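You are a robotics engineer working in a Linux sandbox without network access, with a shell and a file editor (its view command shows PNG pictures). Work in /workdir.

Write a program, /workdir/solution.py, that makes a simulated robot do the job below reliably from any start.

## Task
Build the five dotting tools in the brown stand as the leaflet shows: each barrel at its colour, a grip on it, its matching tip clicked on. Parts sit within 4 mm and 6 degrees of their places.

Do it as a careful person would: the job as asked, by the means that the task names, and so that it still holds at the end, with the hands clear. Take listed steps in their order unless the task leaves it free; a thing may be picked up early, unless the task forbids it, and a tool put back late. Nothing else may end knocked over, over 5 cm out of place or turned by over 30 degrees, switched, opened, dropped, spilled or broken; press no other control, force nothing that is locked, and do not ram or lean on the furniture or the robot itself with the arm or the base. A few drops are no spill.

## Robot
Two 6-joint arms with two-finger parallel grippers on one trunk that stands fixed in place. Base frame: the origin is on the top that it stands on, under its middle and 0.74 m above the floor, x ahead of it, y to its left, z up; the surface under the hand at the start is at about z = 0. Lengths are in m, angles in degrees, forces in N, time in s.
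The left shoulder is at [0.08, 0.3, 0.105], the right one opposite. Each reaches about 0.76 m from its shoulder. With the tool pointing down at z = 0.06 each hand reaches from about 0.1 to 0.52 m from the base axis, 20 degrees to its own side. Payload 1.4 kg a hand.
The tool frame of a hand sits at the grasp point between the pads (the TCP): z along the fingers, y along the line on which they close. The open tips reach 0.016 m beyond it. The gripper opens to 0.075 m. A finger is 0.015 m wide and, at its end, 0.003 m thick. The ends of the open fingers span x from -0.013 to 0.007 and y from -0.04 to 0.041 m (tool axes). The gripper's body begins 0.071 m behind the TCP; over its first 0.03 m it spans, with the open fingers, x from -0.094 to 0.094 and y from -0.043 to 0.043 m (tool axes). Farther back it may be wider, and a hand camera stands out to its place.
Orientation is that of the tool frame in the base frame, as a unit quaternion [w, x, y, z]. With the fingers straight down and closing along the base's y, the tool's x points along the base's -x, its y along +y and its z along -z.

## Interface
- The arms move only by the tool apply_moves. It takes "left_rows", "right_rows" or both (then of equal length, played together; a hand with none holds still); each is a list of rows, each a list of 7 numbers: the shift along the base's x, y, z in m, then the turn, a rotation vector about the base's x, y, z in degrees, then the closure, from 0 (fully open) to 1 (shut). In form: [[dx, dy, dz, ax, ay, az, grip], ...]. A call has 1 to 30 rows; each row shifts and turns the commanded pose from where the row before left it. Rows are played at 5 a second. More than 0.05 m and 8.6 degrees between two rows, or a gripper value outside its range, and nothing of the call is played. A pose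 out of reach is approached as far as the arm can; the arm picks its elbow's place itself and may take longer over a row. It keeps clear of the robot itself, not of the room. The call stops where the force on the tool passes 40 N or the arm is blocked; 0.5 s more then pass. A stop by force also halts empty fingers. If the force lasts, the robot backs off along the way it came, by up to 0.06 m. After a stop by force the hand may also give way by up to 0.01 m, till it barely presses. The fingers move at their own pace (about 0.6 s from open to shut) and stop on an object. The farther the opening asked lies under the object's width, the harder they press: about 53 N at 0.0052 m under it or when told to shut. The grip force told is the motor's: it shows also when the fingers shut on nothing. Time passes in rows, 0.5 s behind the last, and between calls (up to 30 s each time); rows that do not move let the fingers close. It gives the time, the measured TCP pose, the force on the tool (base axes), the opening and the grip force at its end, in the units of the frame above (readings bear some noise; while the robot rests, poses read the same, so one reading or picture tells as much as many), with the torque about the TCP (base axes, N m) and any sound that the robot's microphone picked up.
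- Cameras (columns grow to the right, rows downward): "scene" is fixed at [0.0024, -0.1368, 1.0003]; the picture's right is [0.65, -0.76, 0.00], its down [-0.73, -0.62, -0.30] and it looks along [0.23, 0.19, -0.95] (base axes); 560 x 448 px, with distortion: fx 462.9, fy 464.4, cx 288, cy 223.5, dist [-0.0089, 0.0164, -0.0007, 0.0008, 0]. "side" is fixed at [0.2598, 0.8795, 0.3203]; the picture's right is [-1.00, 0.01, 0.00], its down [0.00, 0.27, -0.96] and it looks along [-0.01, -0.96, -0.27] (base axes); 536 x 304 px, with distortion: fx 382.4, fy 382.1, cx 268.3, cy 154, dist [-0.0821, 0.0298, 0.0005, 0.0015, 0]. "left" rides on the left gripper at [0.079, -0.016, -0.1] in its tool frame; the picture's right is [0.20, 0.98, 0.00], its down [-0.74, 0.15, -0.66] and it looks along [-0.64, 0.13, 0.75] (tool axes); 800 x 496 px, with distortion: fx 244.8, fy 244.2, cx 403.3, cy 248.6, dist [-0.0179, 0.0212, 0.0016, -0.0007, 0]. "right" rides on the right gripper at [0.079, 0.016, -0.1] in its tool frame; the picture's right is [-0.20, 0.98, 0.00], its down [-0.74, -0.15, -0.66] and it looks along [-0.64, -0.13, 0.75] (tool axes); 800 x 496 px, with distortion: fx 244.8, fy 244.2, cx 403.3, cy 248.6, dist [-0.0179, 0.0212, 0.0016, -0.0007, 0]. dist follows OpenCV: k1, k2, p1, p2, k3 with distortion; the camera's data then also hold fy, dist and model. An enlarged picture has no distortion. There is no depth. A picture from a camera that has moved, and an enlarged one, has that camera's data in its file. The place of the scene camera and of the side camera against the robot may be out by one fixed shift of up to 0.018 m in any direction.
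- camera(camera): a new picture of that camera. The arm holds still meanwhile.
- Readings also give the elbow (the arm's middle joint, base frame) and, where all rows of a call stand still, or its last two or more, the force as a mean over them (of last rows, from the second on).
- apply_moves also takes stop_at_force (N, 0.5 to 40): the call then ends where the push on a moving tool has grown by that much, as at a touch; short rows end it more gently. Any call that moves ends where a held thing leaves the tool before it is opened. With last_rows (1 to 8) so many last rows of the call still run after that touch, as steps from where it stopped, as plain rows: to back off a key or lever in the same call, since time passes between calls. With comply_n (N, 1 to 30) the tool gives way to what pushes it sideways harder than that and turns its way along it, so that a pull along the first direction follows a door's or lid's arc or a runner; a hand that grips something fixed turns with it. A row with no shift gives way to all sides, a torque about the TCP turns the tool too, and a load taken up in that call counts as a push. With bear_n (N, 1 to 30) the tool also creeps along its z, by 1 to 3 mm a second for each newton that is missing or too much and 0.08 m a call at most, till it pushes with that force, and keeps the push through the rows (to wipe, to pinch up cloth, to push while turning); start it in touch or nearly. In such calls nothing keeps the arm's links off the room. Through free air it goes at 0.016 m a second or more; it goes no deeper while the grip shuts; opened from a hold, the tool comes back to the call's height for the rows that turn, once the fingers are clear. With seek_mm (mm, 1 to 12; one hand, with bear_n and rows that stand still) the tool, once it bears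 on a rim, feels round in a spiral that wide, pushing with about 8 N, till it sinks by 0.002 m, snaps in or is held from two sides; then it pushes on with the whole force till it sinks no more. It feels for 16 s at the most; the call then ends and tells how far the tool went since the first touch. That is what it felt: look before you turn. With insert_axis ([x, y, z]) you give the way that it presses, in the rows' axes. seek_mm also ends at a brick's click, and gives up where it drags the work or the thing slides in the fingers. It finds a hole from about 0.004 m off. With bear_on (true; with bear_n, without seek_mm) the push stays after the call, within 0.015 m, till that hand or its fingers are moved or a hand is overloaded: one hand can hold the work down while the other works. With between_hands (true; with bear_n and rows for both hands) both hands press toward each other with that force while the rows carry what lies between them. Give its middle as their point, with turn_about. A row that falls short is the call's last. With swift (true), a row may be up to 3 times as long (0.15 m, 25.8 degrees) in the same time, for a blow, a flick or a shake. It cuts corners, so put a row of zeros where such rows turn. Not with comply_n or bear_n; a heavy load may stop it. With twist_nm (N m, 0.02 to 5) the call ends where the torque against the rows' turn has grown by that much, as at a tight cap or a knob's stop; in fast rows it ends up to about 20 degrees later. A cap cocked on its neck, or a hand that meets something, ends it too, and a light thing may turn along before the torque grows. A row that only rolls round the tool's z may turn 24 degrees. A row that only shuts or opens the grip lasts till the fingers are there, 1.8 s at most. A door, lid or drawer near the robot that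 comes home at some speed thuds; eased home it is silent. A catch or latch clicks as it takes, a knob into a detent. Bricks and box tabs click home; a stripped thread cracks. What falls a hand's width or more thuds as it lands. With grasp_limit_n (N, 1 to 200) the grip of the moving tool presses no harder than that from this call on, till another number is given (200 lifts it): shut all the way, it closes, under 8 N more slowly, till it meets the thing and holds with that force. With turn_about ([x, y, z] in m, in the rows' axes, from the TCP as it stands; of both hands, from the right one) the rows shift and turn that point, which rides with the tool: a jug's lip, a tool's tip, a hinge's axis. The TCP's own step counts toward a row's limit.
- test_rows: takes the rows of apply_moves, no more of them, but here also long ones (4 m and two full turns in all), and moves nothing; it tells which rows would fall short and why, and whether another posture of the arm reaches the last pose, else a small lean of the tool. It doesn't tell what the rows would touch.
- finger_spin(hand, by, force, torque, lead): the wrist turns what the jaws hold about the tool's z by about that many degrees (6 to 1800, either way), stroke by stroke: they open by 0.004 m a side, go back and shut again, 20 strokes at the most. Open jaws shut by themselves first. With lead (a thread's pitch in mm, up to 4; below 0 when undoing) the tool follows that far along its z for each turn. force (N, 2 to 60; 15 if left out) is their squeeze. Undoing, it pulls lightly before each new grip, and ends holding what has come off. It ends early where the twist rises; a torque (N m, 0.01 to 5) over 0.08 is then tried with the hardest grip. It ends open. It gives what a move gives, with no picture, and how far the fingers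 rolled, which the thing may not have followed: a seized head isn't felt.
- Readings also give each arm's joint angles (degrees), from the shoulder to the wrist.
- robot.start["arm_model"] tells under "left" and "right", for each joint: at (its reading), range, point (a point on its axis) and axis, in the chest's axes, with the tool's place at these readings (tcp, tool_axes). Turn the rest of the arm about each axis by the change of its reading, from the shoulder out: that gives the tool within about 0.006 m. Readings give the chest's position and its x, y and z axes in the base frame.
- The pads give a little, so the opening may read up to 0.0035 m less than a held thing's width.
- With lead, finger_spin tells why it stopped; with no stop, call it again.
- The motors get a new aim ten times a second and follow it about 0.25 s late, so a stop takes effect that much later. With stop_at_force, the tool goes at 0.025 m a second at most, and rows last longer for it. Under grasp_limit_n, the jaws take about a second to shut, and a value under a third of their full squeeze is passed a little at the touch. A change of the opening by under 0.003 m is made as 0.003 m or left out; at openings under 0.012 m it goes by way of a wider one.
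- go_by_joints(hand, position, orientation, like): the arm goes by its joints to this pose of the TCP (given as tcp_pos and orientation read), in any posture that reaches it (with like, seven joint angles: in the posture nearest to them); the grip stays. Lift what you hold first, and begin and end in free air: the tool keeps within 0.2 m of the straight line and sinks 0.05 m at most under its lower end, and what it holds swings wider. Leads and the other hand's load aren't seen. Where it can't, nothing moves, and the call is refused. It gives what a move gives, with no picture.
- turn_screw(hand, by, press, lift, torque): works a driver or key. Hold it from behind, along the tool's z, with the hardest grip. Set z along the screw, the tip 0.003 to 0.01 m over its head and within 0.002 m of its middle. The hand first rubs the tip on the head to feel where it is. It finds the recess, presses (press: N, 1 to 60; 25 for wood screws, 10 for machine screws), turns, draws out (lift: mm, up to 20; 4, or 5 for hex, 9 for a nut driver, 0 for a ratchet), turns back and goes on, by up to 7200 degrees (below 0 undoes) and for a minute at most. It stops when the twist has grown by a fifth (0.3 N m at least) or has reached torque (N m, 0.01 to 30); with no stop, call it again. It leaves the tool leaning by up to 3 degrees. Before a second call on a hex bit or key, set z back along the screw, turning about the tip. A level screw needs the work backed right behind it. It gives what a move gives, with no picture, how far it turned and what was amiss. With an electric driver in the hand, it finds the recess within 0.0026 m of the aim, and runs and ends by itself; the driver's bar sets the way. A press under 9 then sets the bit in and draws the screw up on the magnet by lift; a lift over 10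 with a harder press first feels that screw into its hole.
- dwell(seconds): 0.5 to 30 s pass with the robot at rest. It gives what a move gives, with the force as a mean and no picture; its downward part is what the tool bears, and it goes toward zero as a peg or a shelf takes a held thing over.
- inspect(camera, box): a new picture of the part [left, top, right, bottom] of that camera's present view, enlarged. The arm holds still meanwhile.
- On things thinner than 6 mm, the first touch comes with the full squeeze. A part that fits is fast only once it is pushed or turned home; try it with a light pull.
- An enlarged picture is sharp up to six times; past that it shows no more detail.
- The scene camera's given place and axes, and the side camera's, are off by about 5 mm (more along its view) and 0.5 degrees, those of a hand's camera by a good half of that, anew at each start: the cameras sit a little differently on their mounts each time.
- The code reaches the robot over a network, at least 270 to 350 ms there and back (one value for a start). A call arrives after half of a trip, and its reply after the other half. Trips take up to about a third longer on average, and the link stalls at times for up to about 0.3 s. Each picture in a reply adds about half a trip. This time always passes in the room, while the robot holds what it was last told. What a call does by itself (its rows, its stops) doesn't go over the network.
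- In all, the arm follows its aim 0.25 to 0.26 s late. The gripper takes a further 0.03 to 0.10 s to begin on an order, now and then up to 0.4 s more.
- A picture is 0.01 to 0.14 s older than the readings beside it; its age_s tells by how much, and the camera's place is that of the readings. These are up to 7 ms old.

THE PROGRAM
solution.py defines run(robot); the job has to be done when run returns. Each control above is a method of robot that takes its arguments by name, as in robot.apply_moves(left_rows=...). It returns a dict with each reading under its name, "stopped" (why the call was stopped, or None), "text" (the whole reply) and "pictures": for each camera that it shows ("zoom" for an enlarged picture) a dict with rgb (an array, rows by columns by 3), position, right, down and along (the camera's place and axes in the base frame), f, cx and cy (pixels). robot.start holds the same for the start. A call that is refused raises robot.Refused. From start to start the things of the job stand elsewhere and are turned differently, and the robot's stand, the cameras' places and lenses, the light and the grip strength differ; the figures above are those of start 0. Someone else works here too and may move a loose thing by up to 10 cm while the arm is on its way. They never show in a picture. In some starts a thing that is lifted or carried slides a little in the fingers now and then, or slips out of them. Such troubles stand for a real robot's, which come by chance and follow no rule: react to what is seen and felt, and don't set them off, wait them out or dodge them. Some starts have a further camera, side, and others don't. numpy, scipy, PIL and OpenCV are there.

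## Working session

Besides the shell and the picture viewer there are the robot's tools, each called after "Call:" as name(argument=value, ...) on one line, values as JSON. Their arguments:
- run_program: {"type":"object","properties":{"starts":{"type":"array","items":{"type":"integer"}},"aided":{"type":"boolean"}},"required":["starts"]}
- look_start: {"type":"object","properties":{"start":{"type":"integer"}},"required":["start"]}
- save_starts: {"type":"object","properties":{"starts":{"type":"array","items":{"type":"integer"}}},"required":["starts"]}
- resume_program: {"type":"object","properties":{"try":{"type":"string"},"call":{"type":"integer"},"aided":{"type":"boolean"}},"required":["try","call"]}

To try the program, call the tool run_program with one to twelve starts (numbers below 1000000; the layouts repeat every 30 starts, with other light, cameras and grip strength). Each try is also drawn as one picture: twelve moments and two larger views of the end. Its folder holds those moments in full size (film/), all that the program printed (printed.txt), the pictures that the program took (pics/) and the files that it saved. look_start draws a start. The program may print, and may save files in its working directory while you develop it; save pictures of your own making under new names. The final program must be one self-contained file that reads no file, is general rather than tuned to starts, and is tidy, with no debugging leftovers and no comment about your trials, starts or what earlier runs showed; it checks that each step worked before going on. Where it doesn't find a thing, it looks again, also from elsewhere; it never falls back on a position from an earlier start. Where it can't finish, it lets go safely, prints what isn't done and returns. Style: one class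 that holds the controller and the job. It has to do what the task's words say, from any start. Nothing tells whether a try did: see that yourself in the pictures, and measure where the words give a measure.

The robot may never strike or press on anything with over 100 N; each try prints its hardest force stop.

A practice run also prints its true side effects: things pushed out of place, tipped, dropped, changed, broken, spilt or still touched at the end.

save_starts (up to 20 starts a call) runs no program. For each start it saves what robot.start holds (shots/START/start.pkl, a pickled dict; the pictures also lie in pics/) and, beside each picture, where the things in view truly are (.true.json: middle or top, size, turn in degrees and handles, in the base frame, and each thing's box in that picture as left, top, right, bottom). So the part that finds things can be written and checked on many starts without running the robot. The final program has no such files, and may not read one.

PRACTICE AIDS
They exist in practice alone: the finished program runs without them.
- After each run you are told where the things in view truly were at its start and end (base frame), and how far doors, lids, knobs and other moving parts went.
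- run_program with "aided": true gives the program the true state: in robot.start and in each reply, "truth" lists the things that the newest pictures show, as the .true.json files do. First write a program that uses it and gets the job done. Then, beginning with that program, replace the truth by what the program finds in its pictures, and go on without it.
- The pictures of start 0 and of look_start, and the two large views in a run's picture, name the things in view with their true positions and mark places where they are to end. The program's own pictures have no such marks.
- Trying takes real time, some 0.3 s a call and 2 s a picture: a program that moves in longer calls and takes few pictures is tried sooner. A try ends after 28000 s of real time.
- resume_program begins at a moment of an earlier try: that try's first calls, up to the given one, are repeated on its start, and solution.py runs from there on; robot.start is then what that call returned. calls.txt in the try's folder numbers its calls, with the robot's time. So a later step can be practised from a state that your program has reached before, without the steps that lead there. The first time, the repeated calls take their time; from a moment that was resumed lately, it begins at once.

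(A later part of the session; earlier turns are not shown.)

```bash
cd /workdir; cat src/80_job.py src/90_debug.py; cat dev/tl.sh
```

```text
    # ----- The job -----

    def survey(self):
        for spot in place(self.board, np.pad(SEARCH_SPOTS[:LAID_OUT_SPOTS], ((0, 0), (0, 1)))):
            self.scan(spot)

    def is_done(self, kind, colour):
        part = self.built(kind, colour)
        return bool(part) and part.height < SEAT_TOLERANCE and (part.clicked or kind != "tip")

    def advance(self, kind, colour):
        """Does the next step toward having the part of this kind on the tool of this colour."""
        holder = next((hand for hand, arm in self.arms.items() if arm.held), None)
        if holder:
            return self.seat_part(holder, colour)
        if self.built(kind, colour):
            return self.press_home(self.built(kind, colour))
        parts = self.search(kind, colour, self.last_seen)
        if not parts:
            raise RuntimeError(f"no {kind} for the {colour} tool was found")
        plans = [self.plan_take(part, colour) for part in parts]
        plans = plans if any(plans) else [self.plan_take(part) for part in parts]
        if not any(plans):
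            raise RuntimeError(f"no hand can get at a {kind} for the {colour} tool")
        plan = min(filter(None, plans), key=lambda plan: plan.cost)
        if self.take(plan) and not plan.direct:
            self.lay_down(plan.hand, colour)

    def free_hands(self, colour):
        """Opens fingers that hold nothing or hold a part on its seat, and lifts the hands clear."""
        for hand, arm in self.arms.items():
            part = arm.held
            if part and (part.seat or not self.feels(hand, part)):
                arm.held, seat = None, self.seat_pose(part.kind, colour)
                if np.hypot(*within(seat, part.pose[:3, 3])[:2]) < 4 * MM:
                    part.seat, part.pose, part.height = colour, seat, np.inf
                else:
                    self.lose(part)
            if not arm.held and arm.closure == 1:
                self.set_opening(hand, open_width("grip"))
            if self.clearance(hand, self.joints(hand), self.opening(hand), floor=TRAVEL_FLOOR)[0] < 0:
                self.rise(hand, HOVER)

    def recover(self, colour, start_over):
        """Frees the hands after a setback and looks for what went missing. To start over, lays the part down."""
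        self.free_hands(colour)
        if self.seat_missing:
            self.seat_missing = False
            self.find_stand_again()
        if self.part_missing:
            self.part_missing = False
            self.scan(self.last_seen)
        for hand, arm in self.arms.items():
            if arm.held and start_over:
                self.lay_down(hand, colour)

    def build_in(self, kind, colour):
        """Works at one part of one tool till it is home or too much has gone wrong; the hands end empty."""
        self.poor_sights, setbacks, troubled = [], 0, False
        for step in range(MOST_STEPS + MOST_SETBACKS):
            giving_up = step >= MOST_STEPS or setbacks >= MOST_SETBACKS
            try:
                if troubled or giving_up:
                    self.recover(colour, start_over=giving_up or setbacks % 2 == 0)
                troubled = False
                if giving_up or self.is_done(kind, colour):
                    return
                self.advance(kind, colour)
            except (RuntimeError, self.robot.Refused) as setback:
                self.complain(setback)
                setbacks, troubled = setbacks + 1, True
        raise RuntimeError(f"the hands could not be freed of the {kind} for the {colour} tool")

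    def complain(self, setback):
        print(f"Setback: {setback}.")

    def look_over_tools(self):
        """Looks at the row of tools from the front, and doubts each part that neither hand's picture bears out."""
        unseen = [part for part in self.parts if part.seat]
        for hand in self.arms:
            if not unseen:
                break
            points = np.vstack([place(part.pose, np.outer((0, PROFILES[part.kind][-1, 0]), UP)) for part in unseen])
            self.set_opening(hand, FULL_OPENING)
            goal = self.viewpoint(hand, points, lambda tools, eyes: 6 * np.abs(eyes[:, 1]) + 2 * eyes[:, 2] ** 2,
                                  (0.15, 0.24), skip=[self.stand, *unseen])
            if goal is not None:
                self.travel(hand, goal)
                view = self.photograph(hand, points, 20 * MM)
                view.spread = FIXED
                unseen = [part for part in unseen
                          if self.fit([view], [Record(**vars(part))], [spread(2 * MM, DEG)], 6 * MM) < 0.5]
        for part in unseen:
            self.doubted(part)
            if not self.built("tip", part.seat) or part.kind == "tip":
                part.height = np.inf

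    def doubted(self, part):
        pass

    def steps_left(self):
        """(kind, colour) of what is not done, in the leaflet's order."""
        from_right = list(self.stand.holes if self.stand else COLOURS)
        return [(kind, colour) for kind in PROFILES for colour in (from_right if kind == "barrel" else from_right[::-1])
                if not self.is_done(kind, colour)]

    def build(self):
        try:
            self.calibrate()
            self.survey()
            for _ in range(PASSES):
                for kind, colour in self.steps_left():
                    if next((step for step in self.steps_left() if step[1] == colour), None) == (kind, colour):
                        self.build_in(kind, colour)
                self.look_over_tools()
                if not self.steps_left():
                    break
        except (RuntimeError, self.robot.Refused) as trouble:
            print(f"Stopping: {trouble}.")
        self.withdraw()
        for kind, colour in self.steps_left():
            print(f"Not done: the {colour} tool's {kind} is not in its place.")

    def withdraw(self):
        """Takes both hands, empty, away from the work."""
        for hand, arm in self.arms.items():
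            try:
                if arm.held:
                    self.rise(hand, -part_points(arm.held)[:, 2].min(), step=5 * MM, stop_at_force=6)
                    self.let_go(hand)
                self.rest(hand)
            except (RuntimeError, self.robot.Refused) as trouble:
                print(f"The {hand} hand stays where it is: {trouble}.")


import json, pickle, time, traceback
np.set_printoptions(precision=2, suppress=True, linewidth=200)
LOG = open('notes.txt', 'w', buffering=1)
def note(*a): print(*a, file=LOG)
def tw(t): return f'{(t[:3]*1000).round(2)} {(t[3:]/DEG).round(2)}'
class Proxy:
    def __init__(s, r): s.r = r; s.start = r.start; s.Refused = r.Refused; s.n = 0; s.truth = {}
    def dr(s, h, r):
        q = np.roll(r[h + '_orientation'], -1); R = Rotation.from_quat(q); last = s.__dict__.get('R' + h, R); s.__dict__['R' + h] = R
        return np.degrees((R * last.inv()).as_rotvec()).round(1)
    def __getattr__(s, name):
        def f(**k):
            r = getattr(s.r, name)(**k); s.n += 1
            if r.get('truth'): s.truth = r['truth']
            if name != 'inspect' and name != 'camera':
                h = 'left' if 'left_rows' in k else 'right'; rows = np.array(k.get(h + '_rows', [[0] * 7]))
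                extra = {a: b for a, b in r.items() if a not in s.start and a not in ('stopped', 'text', 'pictures') and 'mean force' not in a and 'joints allow' not in a and b}
                note(f"  #{s.n} t={r.get('t')} {h[0]} n={len(rows)} d={(rows[:,:3].sum(0)*1000).round(1)} w={rows[:,3:6].sum(0).round(1)} g={rows[-1,6]:.2f}", {a: b for a, b in k.items() if 'rows' not in a} or '',
                     'p', (np.array(r[h + '_tcp_pos']) * 1000).round(1), 'dr', s.dr(h, r), 'F', r[h + '_wrist_force'], 'o', r[h + '_opening'], r[h + '_grip_force'], (r['stopped'] or '')[:90], extra or '')
            return r
        return f
class Debug(DottingToolBuilder):
    count = 0
    quiet = False
    def make_view(self, hand, picture):
        v = super().make_view(hand, picture); v.n = getattr(self.robot, 'n', 0); return v
    def fit(self, views, bodies, spreads, reach):
        before = [t.pose.copy() for t in [*views, *bodies]]; t0 = time.process_time()
        s = super().fit(views, bodies, spreads, reach)
        if self.quiet: return s
        self.count += 1
        note(f'    fit{self.count} pics', [v.n for v in views], [b.kind for b in bodies], 'support', s.round(2).tolist(), ' | '.join(tw(twist_between(a, t.pose)) for a, t, sp in zip(before, [*views, *bodies], [v.spread for v in views] + spreads) if sp.max() > 1e-11), f'{time.process_time()-t0:.1f}s')
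        ims = []
        for v in views:
            o = np.ascontiguousarray(v.rgb[:, :, ::-1].astype('uint8'))
            for body in bodies:
                for e in self.edges(v, body):
                    for p in e.pixels: cv2.circle(o, tuple((p * 8).astype(int).tolist()), 8, (0, 255, 255) if e.look != 'dark' else (255, 0, 255), -1, cv2.LINE_AA, 3)
            ims.append(cv2.resize(o, (800, 496)))
        cv2.imwrite(f'fit{self.count:03d}.jpg', np.hstack(ims[:3]), [cv2.IMWRITE_JPEG_QUALITY, 85])
        return s
    def detect(self, view):
        self.quiet = True; super().detect(view); self.quiet = False
        note('  detect pic', view.n, ' '.join(f'{p.colour[:2]}{p.kind[0]}:{p.quality:.2f}' for p in self.parts if self.is_loose(p)))
    def report(self, seat, part, support):
        note('  >> off', within(seat, part.pose[:3, 3]) * 1000, 'tilt', (part.pose[:3, 2] @ seat[:3, :3])[:2] / DEG, 'seat', seat[:3, 3] * 1000, seat[:2, 2] / DEG, 'sup', support.round(2).tolist(), 'sd', np.sqrt(np.diag(part.doubt))[:3] * 1000)
    def take(self, plan):
        note('TAKE', plan.hand, plan.part.colour, plan.part.kind, middle(plan.part) * 1000, plan.part.pose[:3, 2], 'cost', round(plan.cost, 2), 'grasp pitch', round(np.degrees(np.arccos(-plan.grasp[2, 2]))), 'direct' if plan.direct else 'STAGED')
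        if not super().take(plan): note('  REPLAN'); return False
        g = np.linalg.inv(self.arms[plan.hand].in_hand); e = place(g, FINGER_END * UP); z = g[:3, 2]; t = -(e[:2] @ z[:2]) / (z[:2] @ z[:2] + 1e-9); e2 = place(plan.grasp, FINGER_END * UP); z2 = plan.grasp[:3, 2]; t2 = -(e2[:2] @ z2[:2]) / (z2[:2] @ z2[:2] + 1e-9)
        note(f'  in hand: pitch {np.degrees(np.arccos(-z[2])):.1f} depth {-t*1000:.1f} ({-t2*1000:.1f}) height {(e+t*z)[2]*1000:.1f} ({(e2+t2*z2)[2]*1000:.1f})'); return True
    def advance(self, kind, colour):
        note('ADVANCE', kind, colour, 'call', self.robot.n); self.dump(f'st{self.robot.n}'); super().advance(kind, colour)
    def complain(self, setback):
        note('SETBACK', self.robot.n, setback)
    def doubted(self, part):
        note('DOUBTED', part.kind, part.seat)
    def dump(self, name):
        d = {k: v for k, v in self.__dict__.items() if k != 'robot'}
        d['readings'] = {k: v for k, v in self.readings.items() if k != 'pictures'}; d['n'] = self.robot.n
        pickle.dump(d, open(name + '.pkl', 'wb'))
def resumed(robot, blob):
    import base64
    b = Debug.__new__(Debug); b.part_missing = b.seat_missing = False; b.poor_sights = []; b.__dict__.update(pickle.loads(base64.b64decode(blob))); b.robot = Proxy(robot); b.robot.n = b.n
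    for p in b.parts: p.__dict__.setdefault('clicked', getattr(p, 'pressed', False))
    return b
def verdict(b):
    """Logs the truth (aided runs only)."""
    things = {}
    for cam in ('scene', 'left', 'right'):
        t = b.robot.camera(camera=cam).get('truth') or []
        t = t['things'] if isinstance(t, dict) else t
        for x in t: things[(x['name'], tuple(x['centre']))] = x
    for x in sorted(things.values(), key=lambda x: (-round(x['centre'][1] / 0.02), x['centre'][2])):
        note('TRUE', x['name'], x['centre'], 'tilt', x.get('tilt'), 'z', x.get('foot_top_z'))
#!/bin/bash
# tl.sh notes from-pattern lines : compact log
awk -v p="$2" -v N="$3" '$0 ~ p {f=1} f{ if ($0 !~ /^    fit/) {print; n++} } n>N{exit}' "$1" | sed -e 's/ sd \[.*//' -e 's/  */ /g' -e 's/\[ /[/g' -e "s/, 'insert_axis[^]]*\]//" | cut -c1-${4:-190}
```

Call:
run_program(starts=[3,4,5], aided=true)

```text
start 3: the program ran to its end; ended at 812 s after 545 calls; force stops 0; side effects: none; picture: runs/019_start3/film.png
truly, at the start (base frame, m): red tool barrel middle [0.319, 0.273, 0.024], turned 90.0 degrees; white ribbed grip middle [0.372, -0.182, 0.024], turned -95.0 degrees; yellow tool barrel middle [0.319, 0.357, 0.024], turned 90.0 degrees; white ribbed grip middle [0.348, -0.213, 0.024], turned -90.0 degrees; green tool barrel middle [0.319, 0.189, 0.024], turned 90.0 degrees; white ribbed grip middle [0.381, -0.259, 0.024], turned -81.0 degrees; blue tool barrel middle [0.319, 0.315, 0.024], turned 90.0 degrees; white ribbed grip middle [0.348, -0.297, 0.024], turned -90.0 degrees; purple tool barrel middle [0.319, 0.231, 0.024], turned 90.0 degrees; white ribbed grip middle [0.334, -0.33, 0.024], turned -70.0 degrees; red ball tip middle [0.221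, -0.317, 0.014], turned -97.0 degrees; yellow ball tip middle [0.279, -0.186, 0.014], turned -95.0 degrees; green ball tip middle [0.26, -0.37, 0.014], turned -19.0 degrees; blue ball tip middle [0.283, -0.213, 0.029], turned -90.0 degrees; purple ball tip middle [0.176, -0.269, 0.005], turned 37.0 degrees; tool work board middle [0.348, 0.009, 0.012], turned -90.0 degrees
truly, at the end (base frame, m): red tool barrel middle [0.317, 0.1, 0.075], turned 40.0 degrees; white ribbed grip middle [0.315, -0.039, 0.108], turned -66.0 degrees; yellow tool barrel middle [0.316, 0.053, 0.075], turned 40.0 degrees; white ribbed grip middle [0.317, 0.099, 0.108], turned -49.0 degrees; green tool barrel middle [0.316, 0.007, 0.075], turned 39.0 degrees; white ribbed grip middle [0.316, 0.053, 0.108], turned -40.0 degrees; blue tool barrel middle [0.315, -0.039, 0.075], turned 40.0 degrees; white ribbed grip middle [0.316, 0.007, 0.108], turned -42.0 degrees; purple tool barrel middle [0.315, -0.085, 0.075], turned 29.0 degrees; white ribbed grip middle [0.315, -0.084, 0.108], turned -18.0 degrees; red ball tip middle [0.317, 0.1, 0.142], turned -118.0 degrees; yellow ball tip middle [0.316, 0.053, 0.142], turned -130.0 degrees; green ball tip middle [0.316, 0.007, 0.142], turned -128.0 degrees; blue ball tip middle [0.279, -0.213, 0.029], turned -87.0 degrees; purple ball tip middle [0.315, -0.085, 0.143], turned 39.0 degrees; brown tool stand middle [0.31, 0.007, 0.029], turned -91.0 degrees
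Not done: the blue tool's barrel is not in its place.
Not done: the blue tool's tip is not in its place.

start 4: the program ran to its end; ended at 1011 s after 682 calls; force stops 0; side effects: none; picture: runs/019_start4/film.png
truly, at the start (base frame, m): red tool barrel middle [0.319, 0.373, 0.024], turned 90.0 degrees; white ribbed grip middle [0.348, -0.071, 0.024], turned -90.0 degrees; yellow tool barrel middle [0.319, 0.457, 0.024], turned 90.0 degrees; white ribbed grip middle [0.348, -0.113, 0.024], turned -90.0 degrees; green tool barrel middle [0.319, 0.289, 0.024], turned 90.0 degrees; white ribbed grip middle [0.416, -0.172, 0.024], turned 140.0 degrees; blue tool barrel middle [0.319, 0.415, 0.024], turned 90.0 degrees; white ribbed grip middle [0.348, -0.197, 0.024], turned -90.0 degrees; purple tool barrel middle [0.319, 0.331, 0.024], turned 90.0 degrees; white ribbed grip middle [0.348, -0.285, 0.024], turned -99.0 degrees; red ball tip middle [0.297, -0.185, 0.014], turned 147.0 degrees; yellow ball tip middle [0.268, -0.052, 0.014], turned 96.0 degrees; green ball tip middle [0.21, -0.271, 0.014], turned -157.0 degrees; blue ball tip middle [0.283, -0.113, 0.029], turned -90.0 degrees; purple ball tip middle [0.299, -0.156, 0.015], turned 90.0 degrees; tool work board middle [0.348, 0.109, 0.012], turned -90.0 degrees
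truly, at the end (base frame, m): red tool barrel middle [0.317, 0.202, 0.075], turned 110.0 degrees; white ribbed grip middle [0.317, 0.11, 0.108], turned -72.0 degrees; yellow tool barrel middle [0.317, 0.156, 0.075], turned 100.0 degrees; white ribbed grip middle [0.317, 0.156, 0.108], turned -60.0 degrees; green tool barrel middle [0.317, 0.11, 0.075], turned 91.0 degrees; white ribbed grip middle [0.318, 0.017, 0.108], turned 158.0 degrees; blue tool barrel middle [0.317, 0.064, 0.075], turned 69.0 degrees; white ribbed grip middle [0.317, 0.201, 0.108], turned -47.0 degrees; purple tool barrel middle [0.318, 0.018, 0.075], turned 48.0 degrees; white ribbed grip middle [0.318, 0.064, 0.108], turned -58.0 degrees; red ball tip middle [0.317, 0.202, 0.142], turned 175.0 degrees; yellow ball tip middle [0.317, 0.156, 0.142], turned -127.0 degrees; green ball tip middle [0.317, 0.11, 0.143], turned -117.0 degrees; blue ball tip middle [0.317, 0.064, 0.143], turned -81.0 degrees; purple ball tip middle [0.318, 0.018, 0.143], turned -116.0 degrees; brown tool stand middle [0.311, 0.11, 0.029], turned -90.0 degrees

start 5: the program ran to its end; ended at 2291 s after 1198 calls; force stops 0; side effects: none; picture: runs/019_start5/film.png
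truly, at the start (base frame, m): red tool barrel middle [0.269, 0.323, 0.024], turned 90.0 degrees; white ribbed grip middle [0.323, -0.042, 0.024], turned -150.0 degrees; yellow tool barrel middle [0.269, 0.407, 0.024], turned 90.0 degrees; white ribbed grip middle [0.298, -0.163, 0.024], turned -90.0 degrees; green tool barrel middle [0.269, 0.239, 0.024], turned 90.0 degrees; white ribbed grip middle [0.353, -0.186, 0.024], turned 10.0 degrees; blue tool barrel middle [0.269, 0.365, 0.024], turned 90.0 degrees; white ribbed grip middle [0.298, -0.247, 0.024], turned -90.0 degrees; purple tool barrel middle [0.269, 0.281, 0.024], turned 90.0 degrees; white ribbed grip middle [0.34, -0.303, 0.024], turned -88.0 degrees; red ball tip middle [0.17, -0.231, 0.014], turned 173.0 degrees; yellow ball tip middle [0.14, -0.105, 0.009], turned -36.0 degrees; green ball tip middle [0.252, -0.299, 0.014], turned -4.0 degrees; blue ball tip middle [0.233, -0.163, 0.029], turned -90.0 degrees; purple ball tip middle [0.233, -0.205, 0.029], turned -90.0 degrees; tool work board middle [0.298, 0.059, 0.012], turned -90.0 degrees
truly, at the end (base frame, m): red tool barrel middle [0.266, 0.145, 0.075], turned 51.0 degrees; white ribbed grip middle [0.267, -0.039, 0.108], turned 169.0 degrees; yellow tool barrel middle [0.266, 0.1, 0.075], turned 40.0 degrees; white ribbed grip middle [0.266, 0.146, 0.108], turned -46.0 degrees; green tool barrel middle [0.266, 0.054, 0.075], turned 40.0 degrees; white ribbed grip middle [0.267, 0.1, 0.108], turned 49.0 degrees; blue tool barrel middle [0.267, 0.007, 0.075], turned 30.0 degrees; white ribbed grip middle [0.267, 0.007, 0.108], turned -40.0 degrees; purple tool barrel middle [0.267, -0.039, 0.075], turned 31.0 degrees; white ribbed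 grip middle [0.266, 0.054, 0.108], turned -26.0 degrees; red ball tip middle [0.266, 0.145, 0.142], turned -136.0 degrees; yellow ball tip middle [0.266, 0.1, 0.142], turned 27.0 degrees; green ball tip middle [0.266, 0.054, 0.143], turned -130.0 degrees; blue ball tip middle [0.233, -0.16, 0.029], turned -85.0 degrees; purple ball tip middle [0.237, -0.203, 0.029], turned -79.0 degrees; brown tool stand middle [0.261, 0.053, 0.029], turned -90.0 degrees
Not done: the blue tool's tip is not in its place.
Not done: the purple tool's tip is not in its place.
```

```bash
cd /workdir; for s in 3 4 5; do echo == $s; grep -n "SETBACK\|DOUBTED\|END\|TRUE\|REPLAN\|STAGED" runs/019_start$s/notes.txt | cut -c1-170; done
```

```text
== 3
517:  REPLAN
519:SETBACK 476 no hand can get at a tip for the blue tool
521:SETBACK 476 no hand can get at a tip for the blue tool
523:SETBACK 476 no hand can get at a tip for the blue tool
525:SETBACK 476 no hand can get at a tip for the blue tool
527:SETBACK 476 no hand can get at a tip for the blue tool
601:DOUBTED barrel purple
602:DOUBTED barrel green
603:DOUBTED barrel yellow
604:DOUBTED barrel red
606:SETBACK 528 no hand can get at a tip for the blue tool
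608:SETBACK 528 no hand can get at a tip for the blue tool
610:SETBACK 528 no hand can get at a tip for the blue tool
612:SETBACK 528 no hand can get at a tip for the blue tool
614:SETBACK 528 no hand can get at a tip for the blue tool
637:DOUBTED barrel purple
638:DOUBTED barrel green
639:DOUBTED barrel yellow
640:DOUBTED barrel red
642:SETBACK 534 no hand can get at a tip for the blue tool
644:SETBACK 534 no hand can get at a tip for the blue tool
646:SETBACK 534 no hand can get at a tip for the blue tool
648:SETBACK 534 no hand can get at a tip for the blue tool
650:SETBACK 534 no hand can get at a tip for the blue tool
676:DOUBTED barrel purple
677:DOUBTED barrel blue
678:DOUBTED barrel green
679:DOUBTED barrel yellow
680:DOUBTED barrel red
683:END cpu 92.974169749 heights pub:0.2 blb:inf grb:0.0 yeb:-0.0 reb:-0.2 reg:-0.1 yeg:-0.2 grg:-0.2 blg:-0.2 pug:-0.1 ret:-1.9 yet:-2.0 grt:-1.3 put:-1.8
684:TRUE red tool barrel [0.317, 0.1, 0.075] tilt 0 z [0.019, 0.131]
685:TRUE white ribbed grip [0.317, 0.099, 0.108] tilt 0 z [0.093, 0.123]
686:TRUE red ball tip [0.317, 0.1, 0.142] tilt 1 z [0.123, 0.161]
687:TRUE yellow tool barrel [0.316, 0.053, 0.075] tilt 0 z [0.019, 0.131]
688:TRUE white ribbed grip [0.316, 0.053, 0.108] tilt 0 z [0.093, 0.123]
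689:TRUE yellow ball tip [0.316, 0.053, 0.142] tilt 1 z [0.123, 0.161]
690:TRUE brown tool stand [0.31, 0.007, 0.029] tilt 0 z [0.009, 0.049]
691:TRUE green tool barrel [0.316, 0.007, 0.075] tilt 0 z [0.019, 0.131]
692:TRUE white ribbed grip [0.316, 0.007, 0.108] tilt 0 z [0.093, 0.123]
693:TRUE green ball tip [0.316, 0.007, 0.142] tilt 0 z [0.123, 0.162]
694:TRUE blue tool barrel [0.315, -0.039, 0.075] tilt 0 z [0.019, 0.131]
695:TRUE white ribbed grip [0.315, -0.039, 0.108] tilt 0 z [0.093, 0.123]
696:TRUE purple tool barrel [0.315, -0.085, 0.075] tilt 0 z [0.019, 0.131]
697:TRUE white ribbed grip [0.315, -0.084, 0.108] tilt 0 z [0.093, 0.123]
698:TRUE purple ball tip [0.315, -0.085, 0.143] tilt 0 z [0.123, 0.163]
699:TRUE blue ball tip [0.279, -0.213, 0.029] tilt 0 z [0.009, 0.048]
== 4
242:SETBACK 230 the white grip slipped out of the fingers
382:TAKE right red tip [ 297.91 -186.49   15.4 ] [-0.82  0.53 -0.21] cost 0.65 grasp pitch 90 STAGED
453:TAKE right yellow tip [266.35 -59.8   15.27] [-0.1   0.96 -0.27] cost 0.64 grasp pitch 103 STAGED
471:TAKE right yellow tip [324.28 -60.29  13.97] [ 0.98 -0.   -0.22] cost 0.73 grasp pitch 103 STAGED
549:TAKE right green tip [ 212.61 -267.94   15.32] [-0.88 -0.4  -0.25] cost 0.52 grasp pitch 103 STAGED
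762:DOUBTED barrel purple
763:DOUBTED barrel blue
764:DOUBTED barrel green
765:DOUBTED barrel yellow
766:DOUBTED barrel red
768:END cpu 100.37620966 heights pub:-0.3 blb:0.1 grb:0.1 yeb:-0.2 reb:-0.3 reg:-0.2 yeg:-0.0 grg:0.0 blg:-0.0 pug:-0.2 ret:-1.1 yet:-1.7 grt:-0.9 blt:-0.7 put:-0.3
769:TRUE red tool barrel [0.317, 0.202, 0.075] tilt 0 z [0.019, 0.131]
770:TRUE white ribbed grip [0.317, 0.201, 0.108] tilt 0 z [0.093, 0.123]
771:TRUE red ball tip [0.317, 0.202, 0.142] tilt 0 z [0.123, 0.161]
772:TRUE yellow tool barrel [0.317, 0.156, 0.075] tilt 0 z [0.019, 0.131]
773:TRUE white ribbed grip [0.317, 0.156, 0.108] tilt 0 z [0.093, 0.123]
774:TRUE yellow ball tip [0.317, 0.156, 0.142] tilt 1 z [0.123, 0.162]
775:TRUE brown tool stand [0.311, 0.11, 0.029] tilt 0 z [0.009, 0.049]
776:TRUE green tool barrel [0.317, 0.11, 0.075] tilt 0 z [0.019, 0.131]
777:TRUE white ribbed grip [0.317, 0.11, 0.108] tilt 0 z [0.093, 0.123]
778:TRUE green ball tip [0.317, 0.11, 0.143] tilt 1 z [0.123, 0.162]
779:TRUE blue tool barrel [0.317, 0.064, 0.075] tilt 0 z [0.019, 0.131]
780:TRUE white ribbed grip [0.318, 0.064, 0.108] tilt 0 z [0.093, 0.123]
781:TRUE blue ball tip [0.317, 0.064, 0.143] tilt 1 z [0.123, 0.162]
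782:TRUE purple tool barrel [0.318, 0.018, 0.075] tilt 0 z [0.019, 0.131]
783:TRUE white ribbed grip [0.318, 0.017, 0.108] tilt 180 z [0.093, 0.123]
784:TRUE purple ball tip [0.318, 0.018, 0.143] tilt 1 z [0.123, 0.163]
== 5
212:SETBACK 205 the grip and its seat on the red tool were not made out
403:SETBACK 380 the white grip is not where it was
415:SETBACK 389 the white grip is not where it was
427:SETBACK 398 the white grip is not where it was
439:SETBACK 407 the white grip is not where it was
454:SETBACK 419 the white grip is not where it was
512:SETBACK 470 no hand can get at a tip for the yellow tool
514:SETBACK 470 no hand can get at a tip for the yellow tool
516:SETBACK 470 no hand can get at a tip for the yellow tool
518:SETBACK 470 no hand can get at a tip for the yellow tool
520:SETBACK 470 no hand can get at a tip for the yellow tool
596:SETBACK 538 the fingers did not get hold of the blue tip
629:SETBACK 568 the fingers did not get hold of the blue tip
653:SETBACK 589 the fingers did not get hold of the blue tip
700:SETBACK 634 no tip for the blue tool was found
742:SETBACK 674 no tip for the blue tool was found
761:DOUBTED barrel purple
762:DOUBTED barrel blue
763:DOUBTED barrel green
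764:DOUBTED barrel red
788:  REPLAN
793:SETBACK 700 the right arm did not get there: None
797:SETBACK 701 the right arm did not get there: None
801:SETBACK 702 the right arm did not get there: None
805:SETBACK 703 the right arm did not get there: None
809:SETBACK 704 the right arm did not get there: None
811:SETBACK 704 no hand can get at a tip for the yellow tool
813:SETBACK 704 no hand can get at a tip for the yellow tool
815:SETBACK 704 no hand can get at a tip for the yellow tool
817:SETBACK 704 no hand can get at a tip for the yellow tool
819:SETBACK 704 no hand can get at a tip for the yellow tool
845:SETBACK 728 the right arm did not get there: stopped in row 15 (right hand): the arm was blocked; the commanded pose is now the measured one
861:SETBACK 741 the fingers did not get hold of the blue tip
909:SETBACK 787 no tip for the blue tool was found
951:SETBACK 827 no tip for the blue tool was found
968:SETBACK 841 the fingers did not get hold of the blue tip
992:DOUBTED barrel green
993:DOUBTED barrel yellow
994:DOUBTED barrel red
1110:SETBACK 954 the fingers did not get hold of the blue tip
1160:SETBACK 1002 no tip for the blue tool was found
1202:SETBACK 1042 no tip for the blue tool was found
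1245:SETBACK 1083 no tip for the blue tool was found
1288:SETBACK 1124 no tip for the blue tool was found
1299:SETBACK 1132 the fingers did not get hold of the purple tip
1315:SETBACK 1145 the fingers did not get hold of the purple tip
1331:SETBACK 1158 the fingers did not get hold of the purple tip
1347:SETBACK 1171 the fingers did not get hold of the purple tip
1363:SETBACK 1184 the fingers did not get hold of the purple tip
1392:DOUBTED barrel green
1393:DOUBTED barrel yellow
1394:DOUBTED barrel red
1396:END cpu 350.43132833600004 heights pub:-0.0 blb:-0.1 grb:-0.1 yeb:-0.8 reb:-0.4 reg:-0.2 yeg:-0.2 grg:-0.2 blg:-0.2 ret:-1.5 grt:-1.1 pug:-0.1 yet:-1.5
1397:TRUE red tool barrel [0.266, 0.145, 0.075] tilt 0 z [0.019, 0.131]
1398:TRUE white ribbed grip [0.266, 0.146, 0.108] tilt 0 z [0.093, 0.123]
1399:TRUE red ball tip [0.266, 0.145, 0.142] tilt 1 z [0.123, 0.161]
1400:TRUE yellow tool barrel [0.266, 0.1, 0.075] tilt 0 z [0.019, 0.131]
1401:TRUE white ribbed grip [0.267, 0.1, 0.108] tilt 0 z [0.093, 0.123]
1402:TRUE yellow ball tip [0.266, 0.1, 0.142] tilt 2 z [0.123, 0.162]
1403:TRUE brown tool stand [0.261, 0.053, 0.029] tilt 0 z [0.009, 0.049]
1404:TRUE green tool barrel [0.266, 0.054, 0.075] tilt 0 z [0.019, 0.131]
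1405:TRUE white ribbed grip [0.266, 0.054, 0.108] tilt 0 z [0.093, 0.123]
1406:TRUE green ball tip [0.266, 0.054, 0.143] tilt 1 z [0.123, 0.162]
1407:TRUE blue tool barrel [0.267, 0.007, 0.075] tilt 0 z [0.019, 0.131]
1408:TRUE white ribbed grip [0.267, 0.007, 0.108] tilt 0 z [0.093, 0.123]
1409:TRUE purple tool barrel [0.267, -0.039, 0.075] tilt 0 z [0.019, 0.131]
1410:TRUE white ribbed grip [0.267, -0.039, 0.108] tilt 0 z [0.093, 0.123]
1411:TRUE blue ball tip [0.233, -0.16, 0.029] tilt 0 z [0.009, 0.048]
1412:TRUE purple ball tip [0.237, -0.203, 0.029] tilt 0 z [0.009, 0.049]
```

```bash
cd /workdir; sed -n 505,530p runs/019_start3/notes.txt | cut -c1-220; grep -n "detect pic" runs/019_start3/notes.txt | cut -c1-200 | head -40
```

```text
  #467 t=663.7 r n=2 d=[-0.5 -0.5 -3.5] w=[-0.5  0.4  0. ] g=1.00  p [312.1  10.7 148.6] dr [-0.4  0.1  0.1] F [1.5, 0.7, 16.1] o 0.0129 53.0  
  #468 t=664.9 r n=2 d=[ 0.1 -0.1 -3.5] w=[-0.1  0.3  0. ] g=1.00  p [313.1  10.6 147.6] dr [ 0.1  0.2 -0.1] F [-0.6, -2.1, 15.9] o 0.0129 52.7  
  #469 t=666.1 r n=2 d=[-0.9 -0.  -3.5] w=[-0.1  0.1  0. ] g=1.00  p [312.3   9.9 143.4] dr [-0.2  0.2  0. ] F [-0.2, -0.8, 16.7] o 0.0129 52.9  {'heard': 'snap'}
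  #470 t=667.3 r n=2 d=[ 0.9  0.6 12.9] w=[ 0.8 -0.8 -0. ] g=1.00  p [312.7  10.2 147.5] dr [ 0.   0.  -0.2] F [-2.2, -2.8, 0.0] o 0.0129 52.7  
  #471 t=668.6 r n=1 d=[0. 0. 0.] w=[0. 0. 0.] g=0.65  p [312.8  10.5 147.7] dr [0. 0. 0.] F [0.0, 0.7, -0.6] o 0.0258 0.0  
  #472 t=670.6 r n=6 d=[-12.3 -14.4  57. ] w=[ 17.3 -14.2  -0.3] g=0.65  p [300.7  -4.2 203.5] dr [ 17.1 -14.   -0.2] F [1.0, 1.6, 0.1] o 0.0258 0.0  
    fit100 pics [473, 474] ['tip', 'barrel'] support [[0.95, 1.0], [1.0, 1.0]] [-0.04  1.94 -0.52] [0.12 0.04 0.31] | [-0.34  0.07 -1.17] [ 0.08  0.03 -0.  ] | [-0.28 -0.24  0.  ] [-0.03  0.07  0.  ] 0.3s
  >> off [ 0.28 -0.13 -1.26] tilt [0.17 0.04] seat [317.47   8.59 123.09] [0.11 0.02] sup [[0.95, 1.0], [1.0, 1.0]] sd [0.32 0.3  0.37]
ADVANCE tip blue call 474
TAKE right blue tip [ 280.13 -212.75   21.11] [ 0. -0.  1.] cost 1.23 grasp pitch 52 direct
  #475 t=675.0 r n=10 d=[ -30.2 -202.8 -116.7] w=[  6.4 -20.1 -59.8] g=0.65  p [ 269.6 -206.8   87.9] dr [  8.2 -18.4 -59.9] F [1.1, 1.5, 1.2] o 0.0258 0.2  
  detect pic 476 put:0.99 blt:1.00
  REPLAN
ADVANCE tip blue call 476
SETBACK 476 no hand can get at a tip for the blue tool
ADVANCE tip blue call 476
SETBACK 476 no hand can get at a tip for the blue tool
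ADVANCE tip blue call 476
SETBACK 476 no hand can get at a tip for the blue tool
ADVANCE tip blue call 476
SETBACK 476 no hand can get at a tip for the blue tool
ADVANCE tip blue call 476
SETBACK 476 no hand can get at a tip for the blue tool
ADVANCE tip purple call 476
TAKE right purple tip [ 170.87 -260.78    6.34] [-0.08 -0.97 -0.21] cost 3.38 grasp pitch 87 direct
  #477 t=682.6 r n=18 d=[-92.8 -58.9 -12.2] w=[ 51.8  67.4 -66.4] g=0.65  p [ 176.9 -266.    75.4] dr [ 51.9  54.5 -76.2] F [-1.1, 0.0, -0.7] o 0.0258 0.0  
18:  detect pic 35 yeb:0.96 grb:0.91 blb:0.91 reb:0.87 pub:0.87
20:  detect pic 37 yet:0.90 whg:0.89 yeb:0.96 grb:0.91 blb:0.91 reb:0.87 pub:0.87
22:  detect pic 39 whg:0.87 whg:0.83 blt:0.77 yet:1.00 whg:0.90 yeb:0.96 grb:0.91 blb:0.91 reb:0.87 pub:0.87
24:  detect pic 41 put:1.00 grt:0.99 whg:0.97 whg:0.96 ret:0.93 whg:0.87 whg:0.93 blt:0.71 yet:1.00 whg:0.90 yeb:0.96 grb:0.91 blb:0.91 reb:0.87 pub:0.87
26:  detect pic 43 put:1.00 grt:1.00 whg:1.00 whg:0.95 ret:1.00 whg:0.96 whg:0.88 blt:0.71 yet:1.00 whg:0.90 yeb:0.96 grb:0.91 blb:0.91 reb:0.87 pub:0.87
28:  detect pic 45 put:0.99 grt:0.95 whg:0.94 whg:0.95 ret:1.00 whg:0.96 whg:0.88 blt:0.71 yet:1.00 whg:0.90 yeb:0.96 grb:0.91 blb:0.91 reb:0.87 pub:0.87
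33:  detect pic 48 put:0.99 grt:0.95 whg:0.94 whg:0.95 ret:1.00 whg:0.96 whg:0.88 blt:0.71 yet:1.00 whg:0.90 yeb:0.96 grb:0.92 blb:0.95 reb:0.91 pub:0.93
64:  detect pic 75 put:0.99 grt:0.95 whg:0.94 whg:0.95 ret:1.00 whg:0.96 whg:0.88 blt:0.71 yet:1.00 whg:0.90 yeb:0.92 grb:0.92 blb:0.93 reb:0.92
97:  detect pic 104 put:0.99 grt:0.95 whg:0.94 whg:0.95 ret:1.00 whg:0.96 whg:0.88 blt:0.71 yet:1.00 whg:0.90 yeb:0.92 grb:0.93 reb:0.96
125:  detect pic 128 put:0.99 grt:0.95 whg:0.94 whg:0.95 ret:1.00 whg:0.96 whg:0.88 blt:0.71 yet:1.00 whg:0.90 yeb:0.95 reb:0.89
161:  detect pic 160 put:0.99 grt:0.95 whg:0.94 whg:0.95 ret:1.00 whg:0.96 whg:0.88 blt:0.71 yet:1.00 whg:0.90 reb:0.94
196:  detect pic 191 put:0.99 grt:0.95 whg:0.94 whg:0.95 ret:1.00 whg:0.84 whg:0.74 blt:0.71 yet:1.00 whg:0.85
227:  detect pic 218 put:0.99 grt:0.95 whg:0.94 whg:0.95 ret:1.00 whg:0.73 blt:0.71 yet:1.00 whg:0.85
255:  detect pic 242 put:0.99 grt:0.95 whg:0.94 whg:0.95 ret:1.00 blt:0.71 yet:1.00 whg:0.85
290:  detect pic 273 put:0.99 grt:0.95 whg:0.94 ret:1.00 blt:0.71 yet:1.00 whg:0.75
321:  detect pic 300 put:0.99 grt:0.95 whg:0.94 ret:1.00 blt:0.71 yet:1.00
350:  detect pic 325 put:0.99 grt:0.95 ret:1.00 blt:0.71 yet:1.00
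408:  detect pic 378 put:0.99 grt:0.95 blt:0.64 yet:1.00
465:  detect pic 430 put:0.99 grt:0.81 blt:0.64
516:  detect pic 476 put:0.99 blt:1.00
531:  detect pic 478 put:0.99 blt:1.00
```

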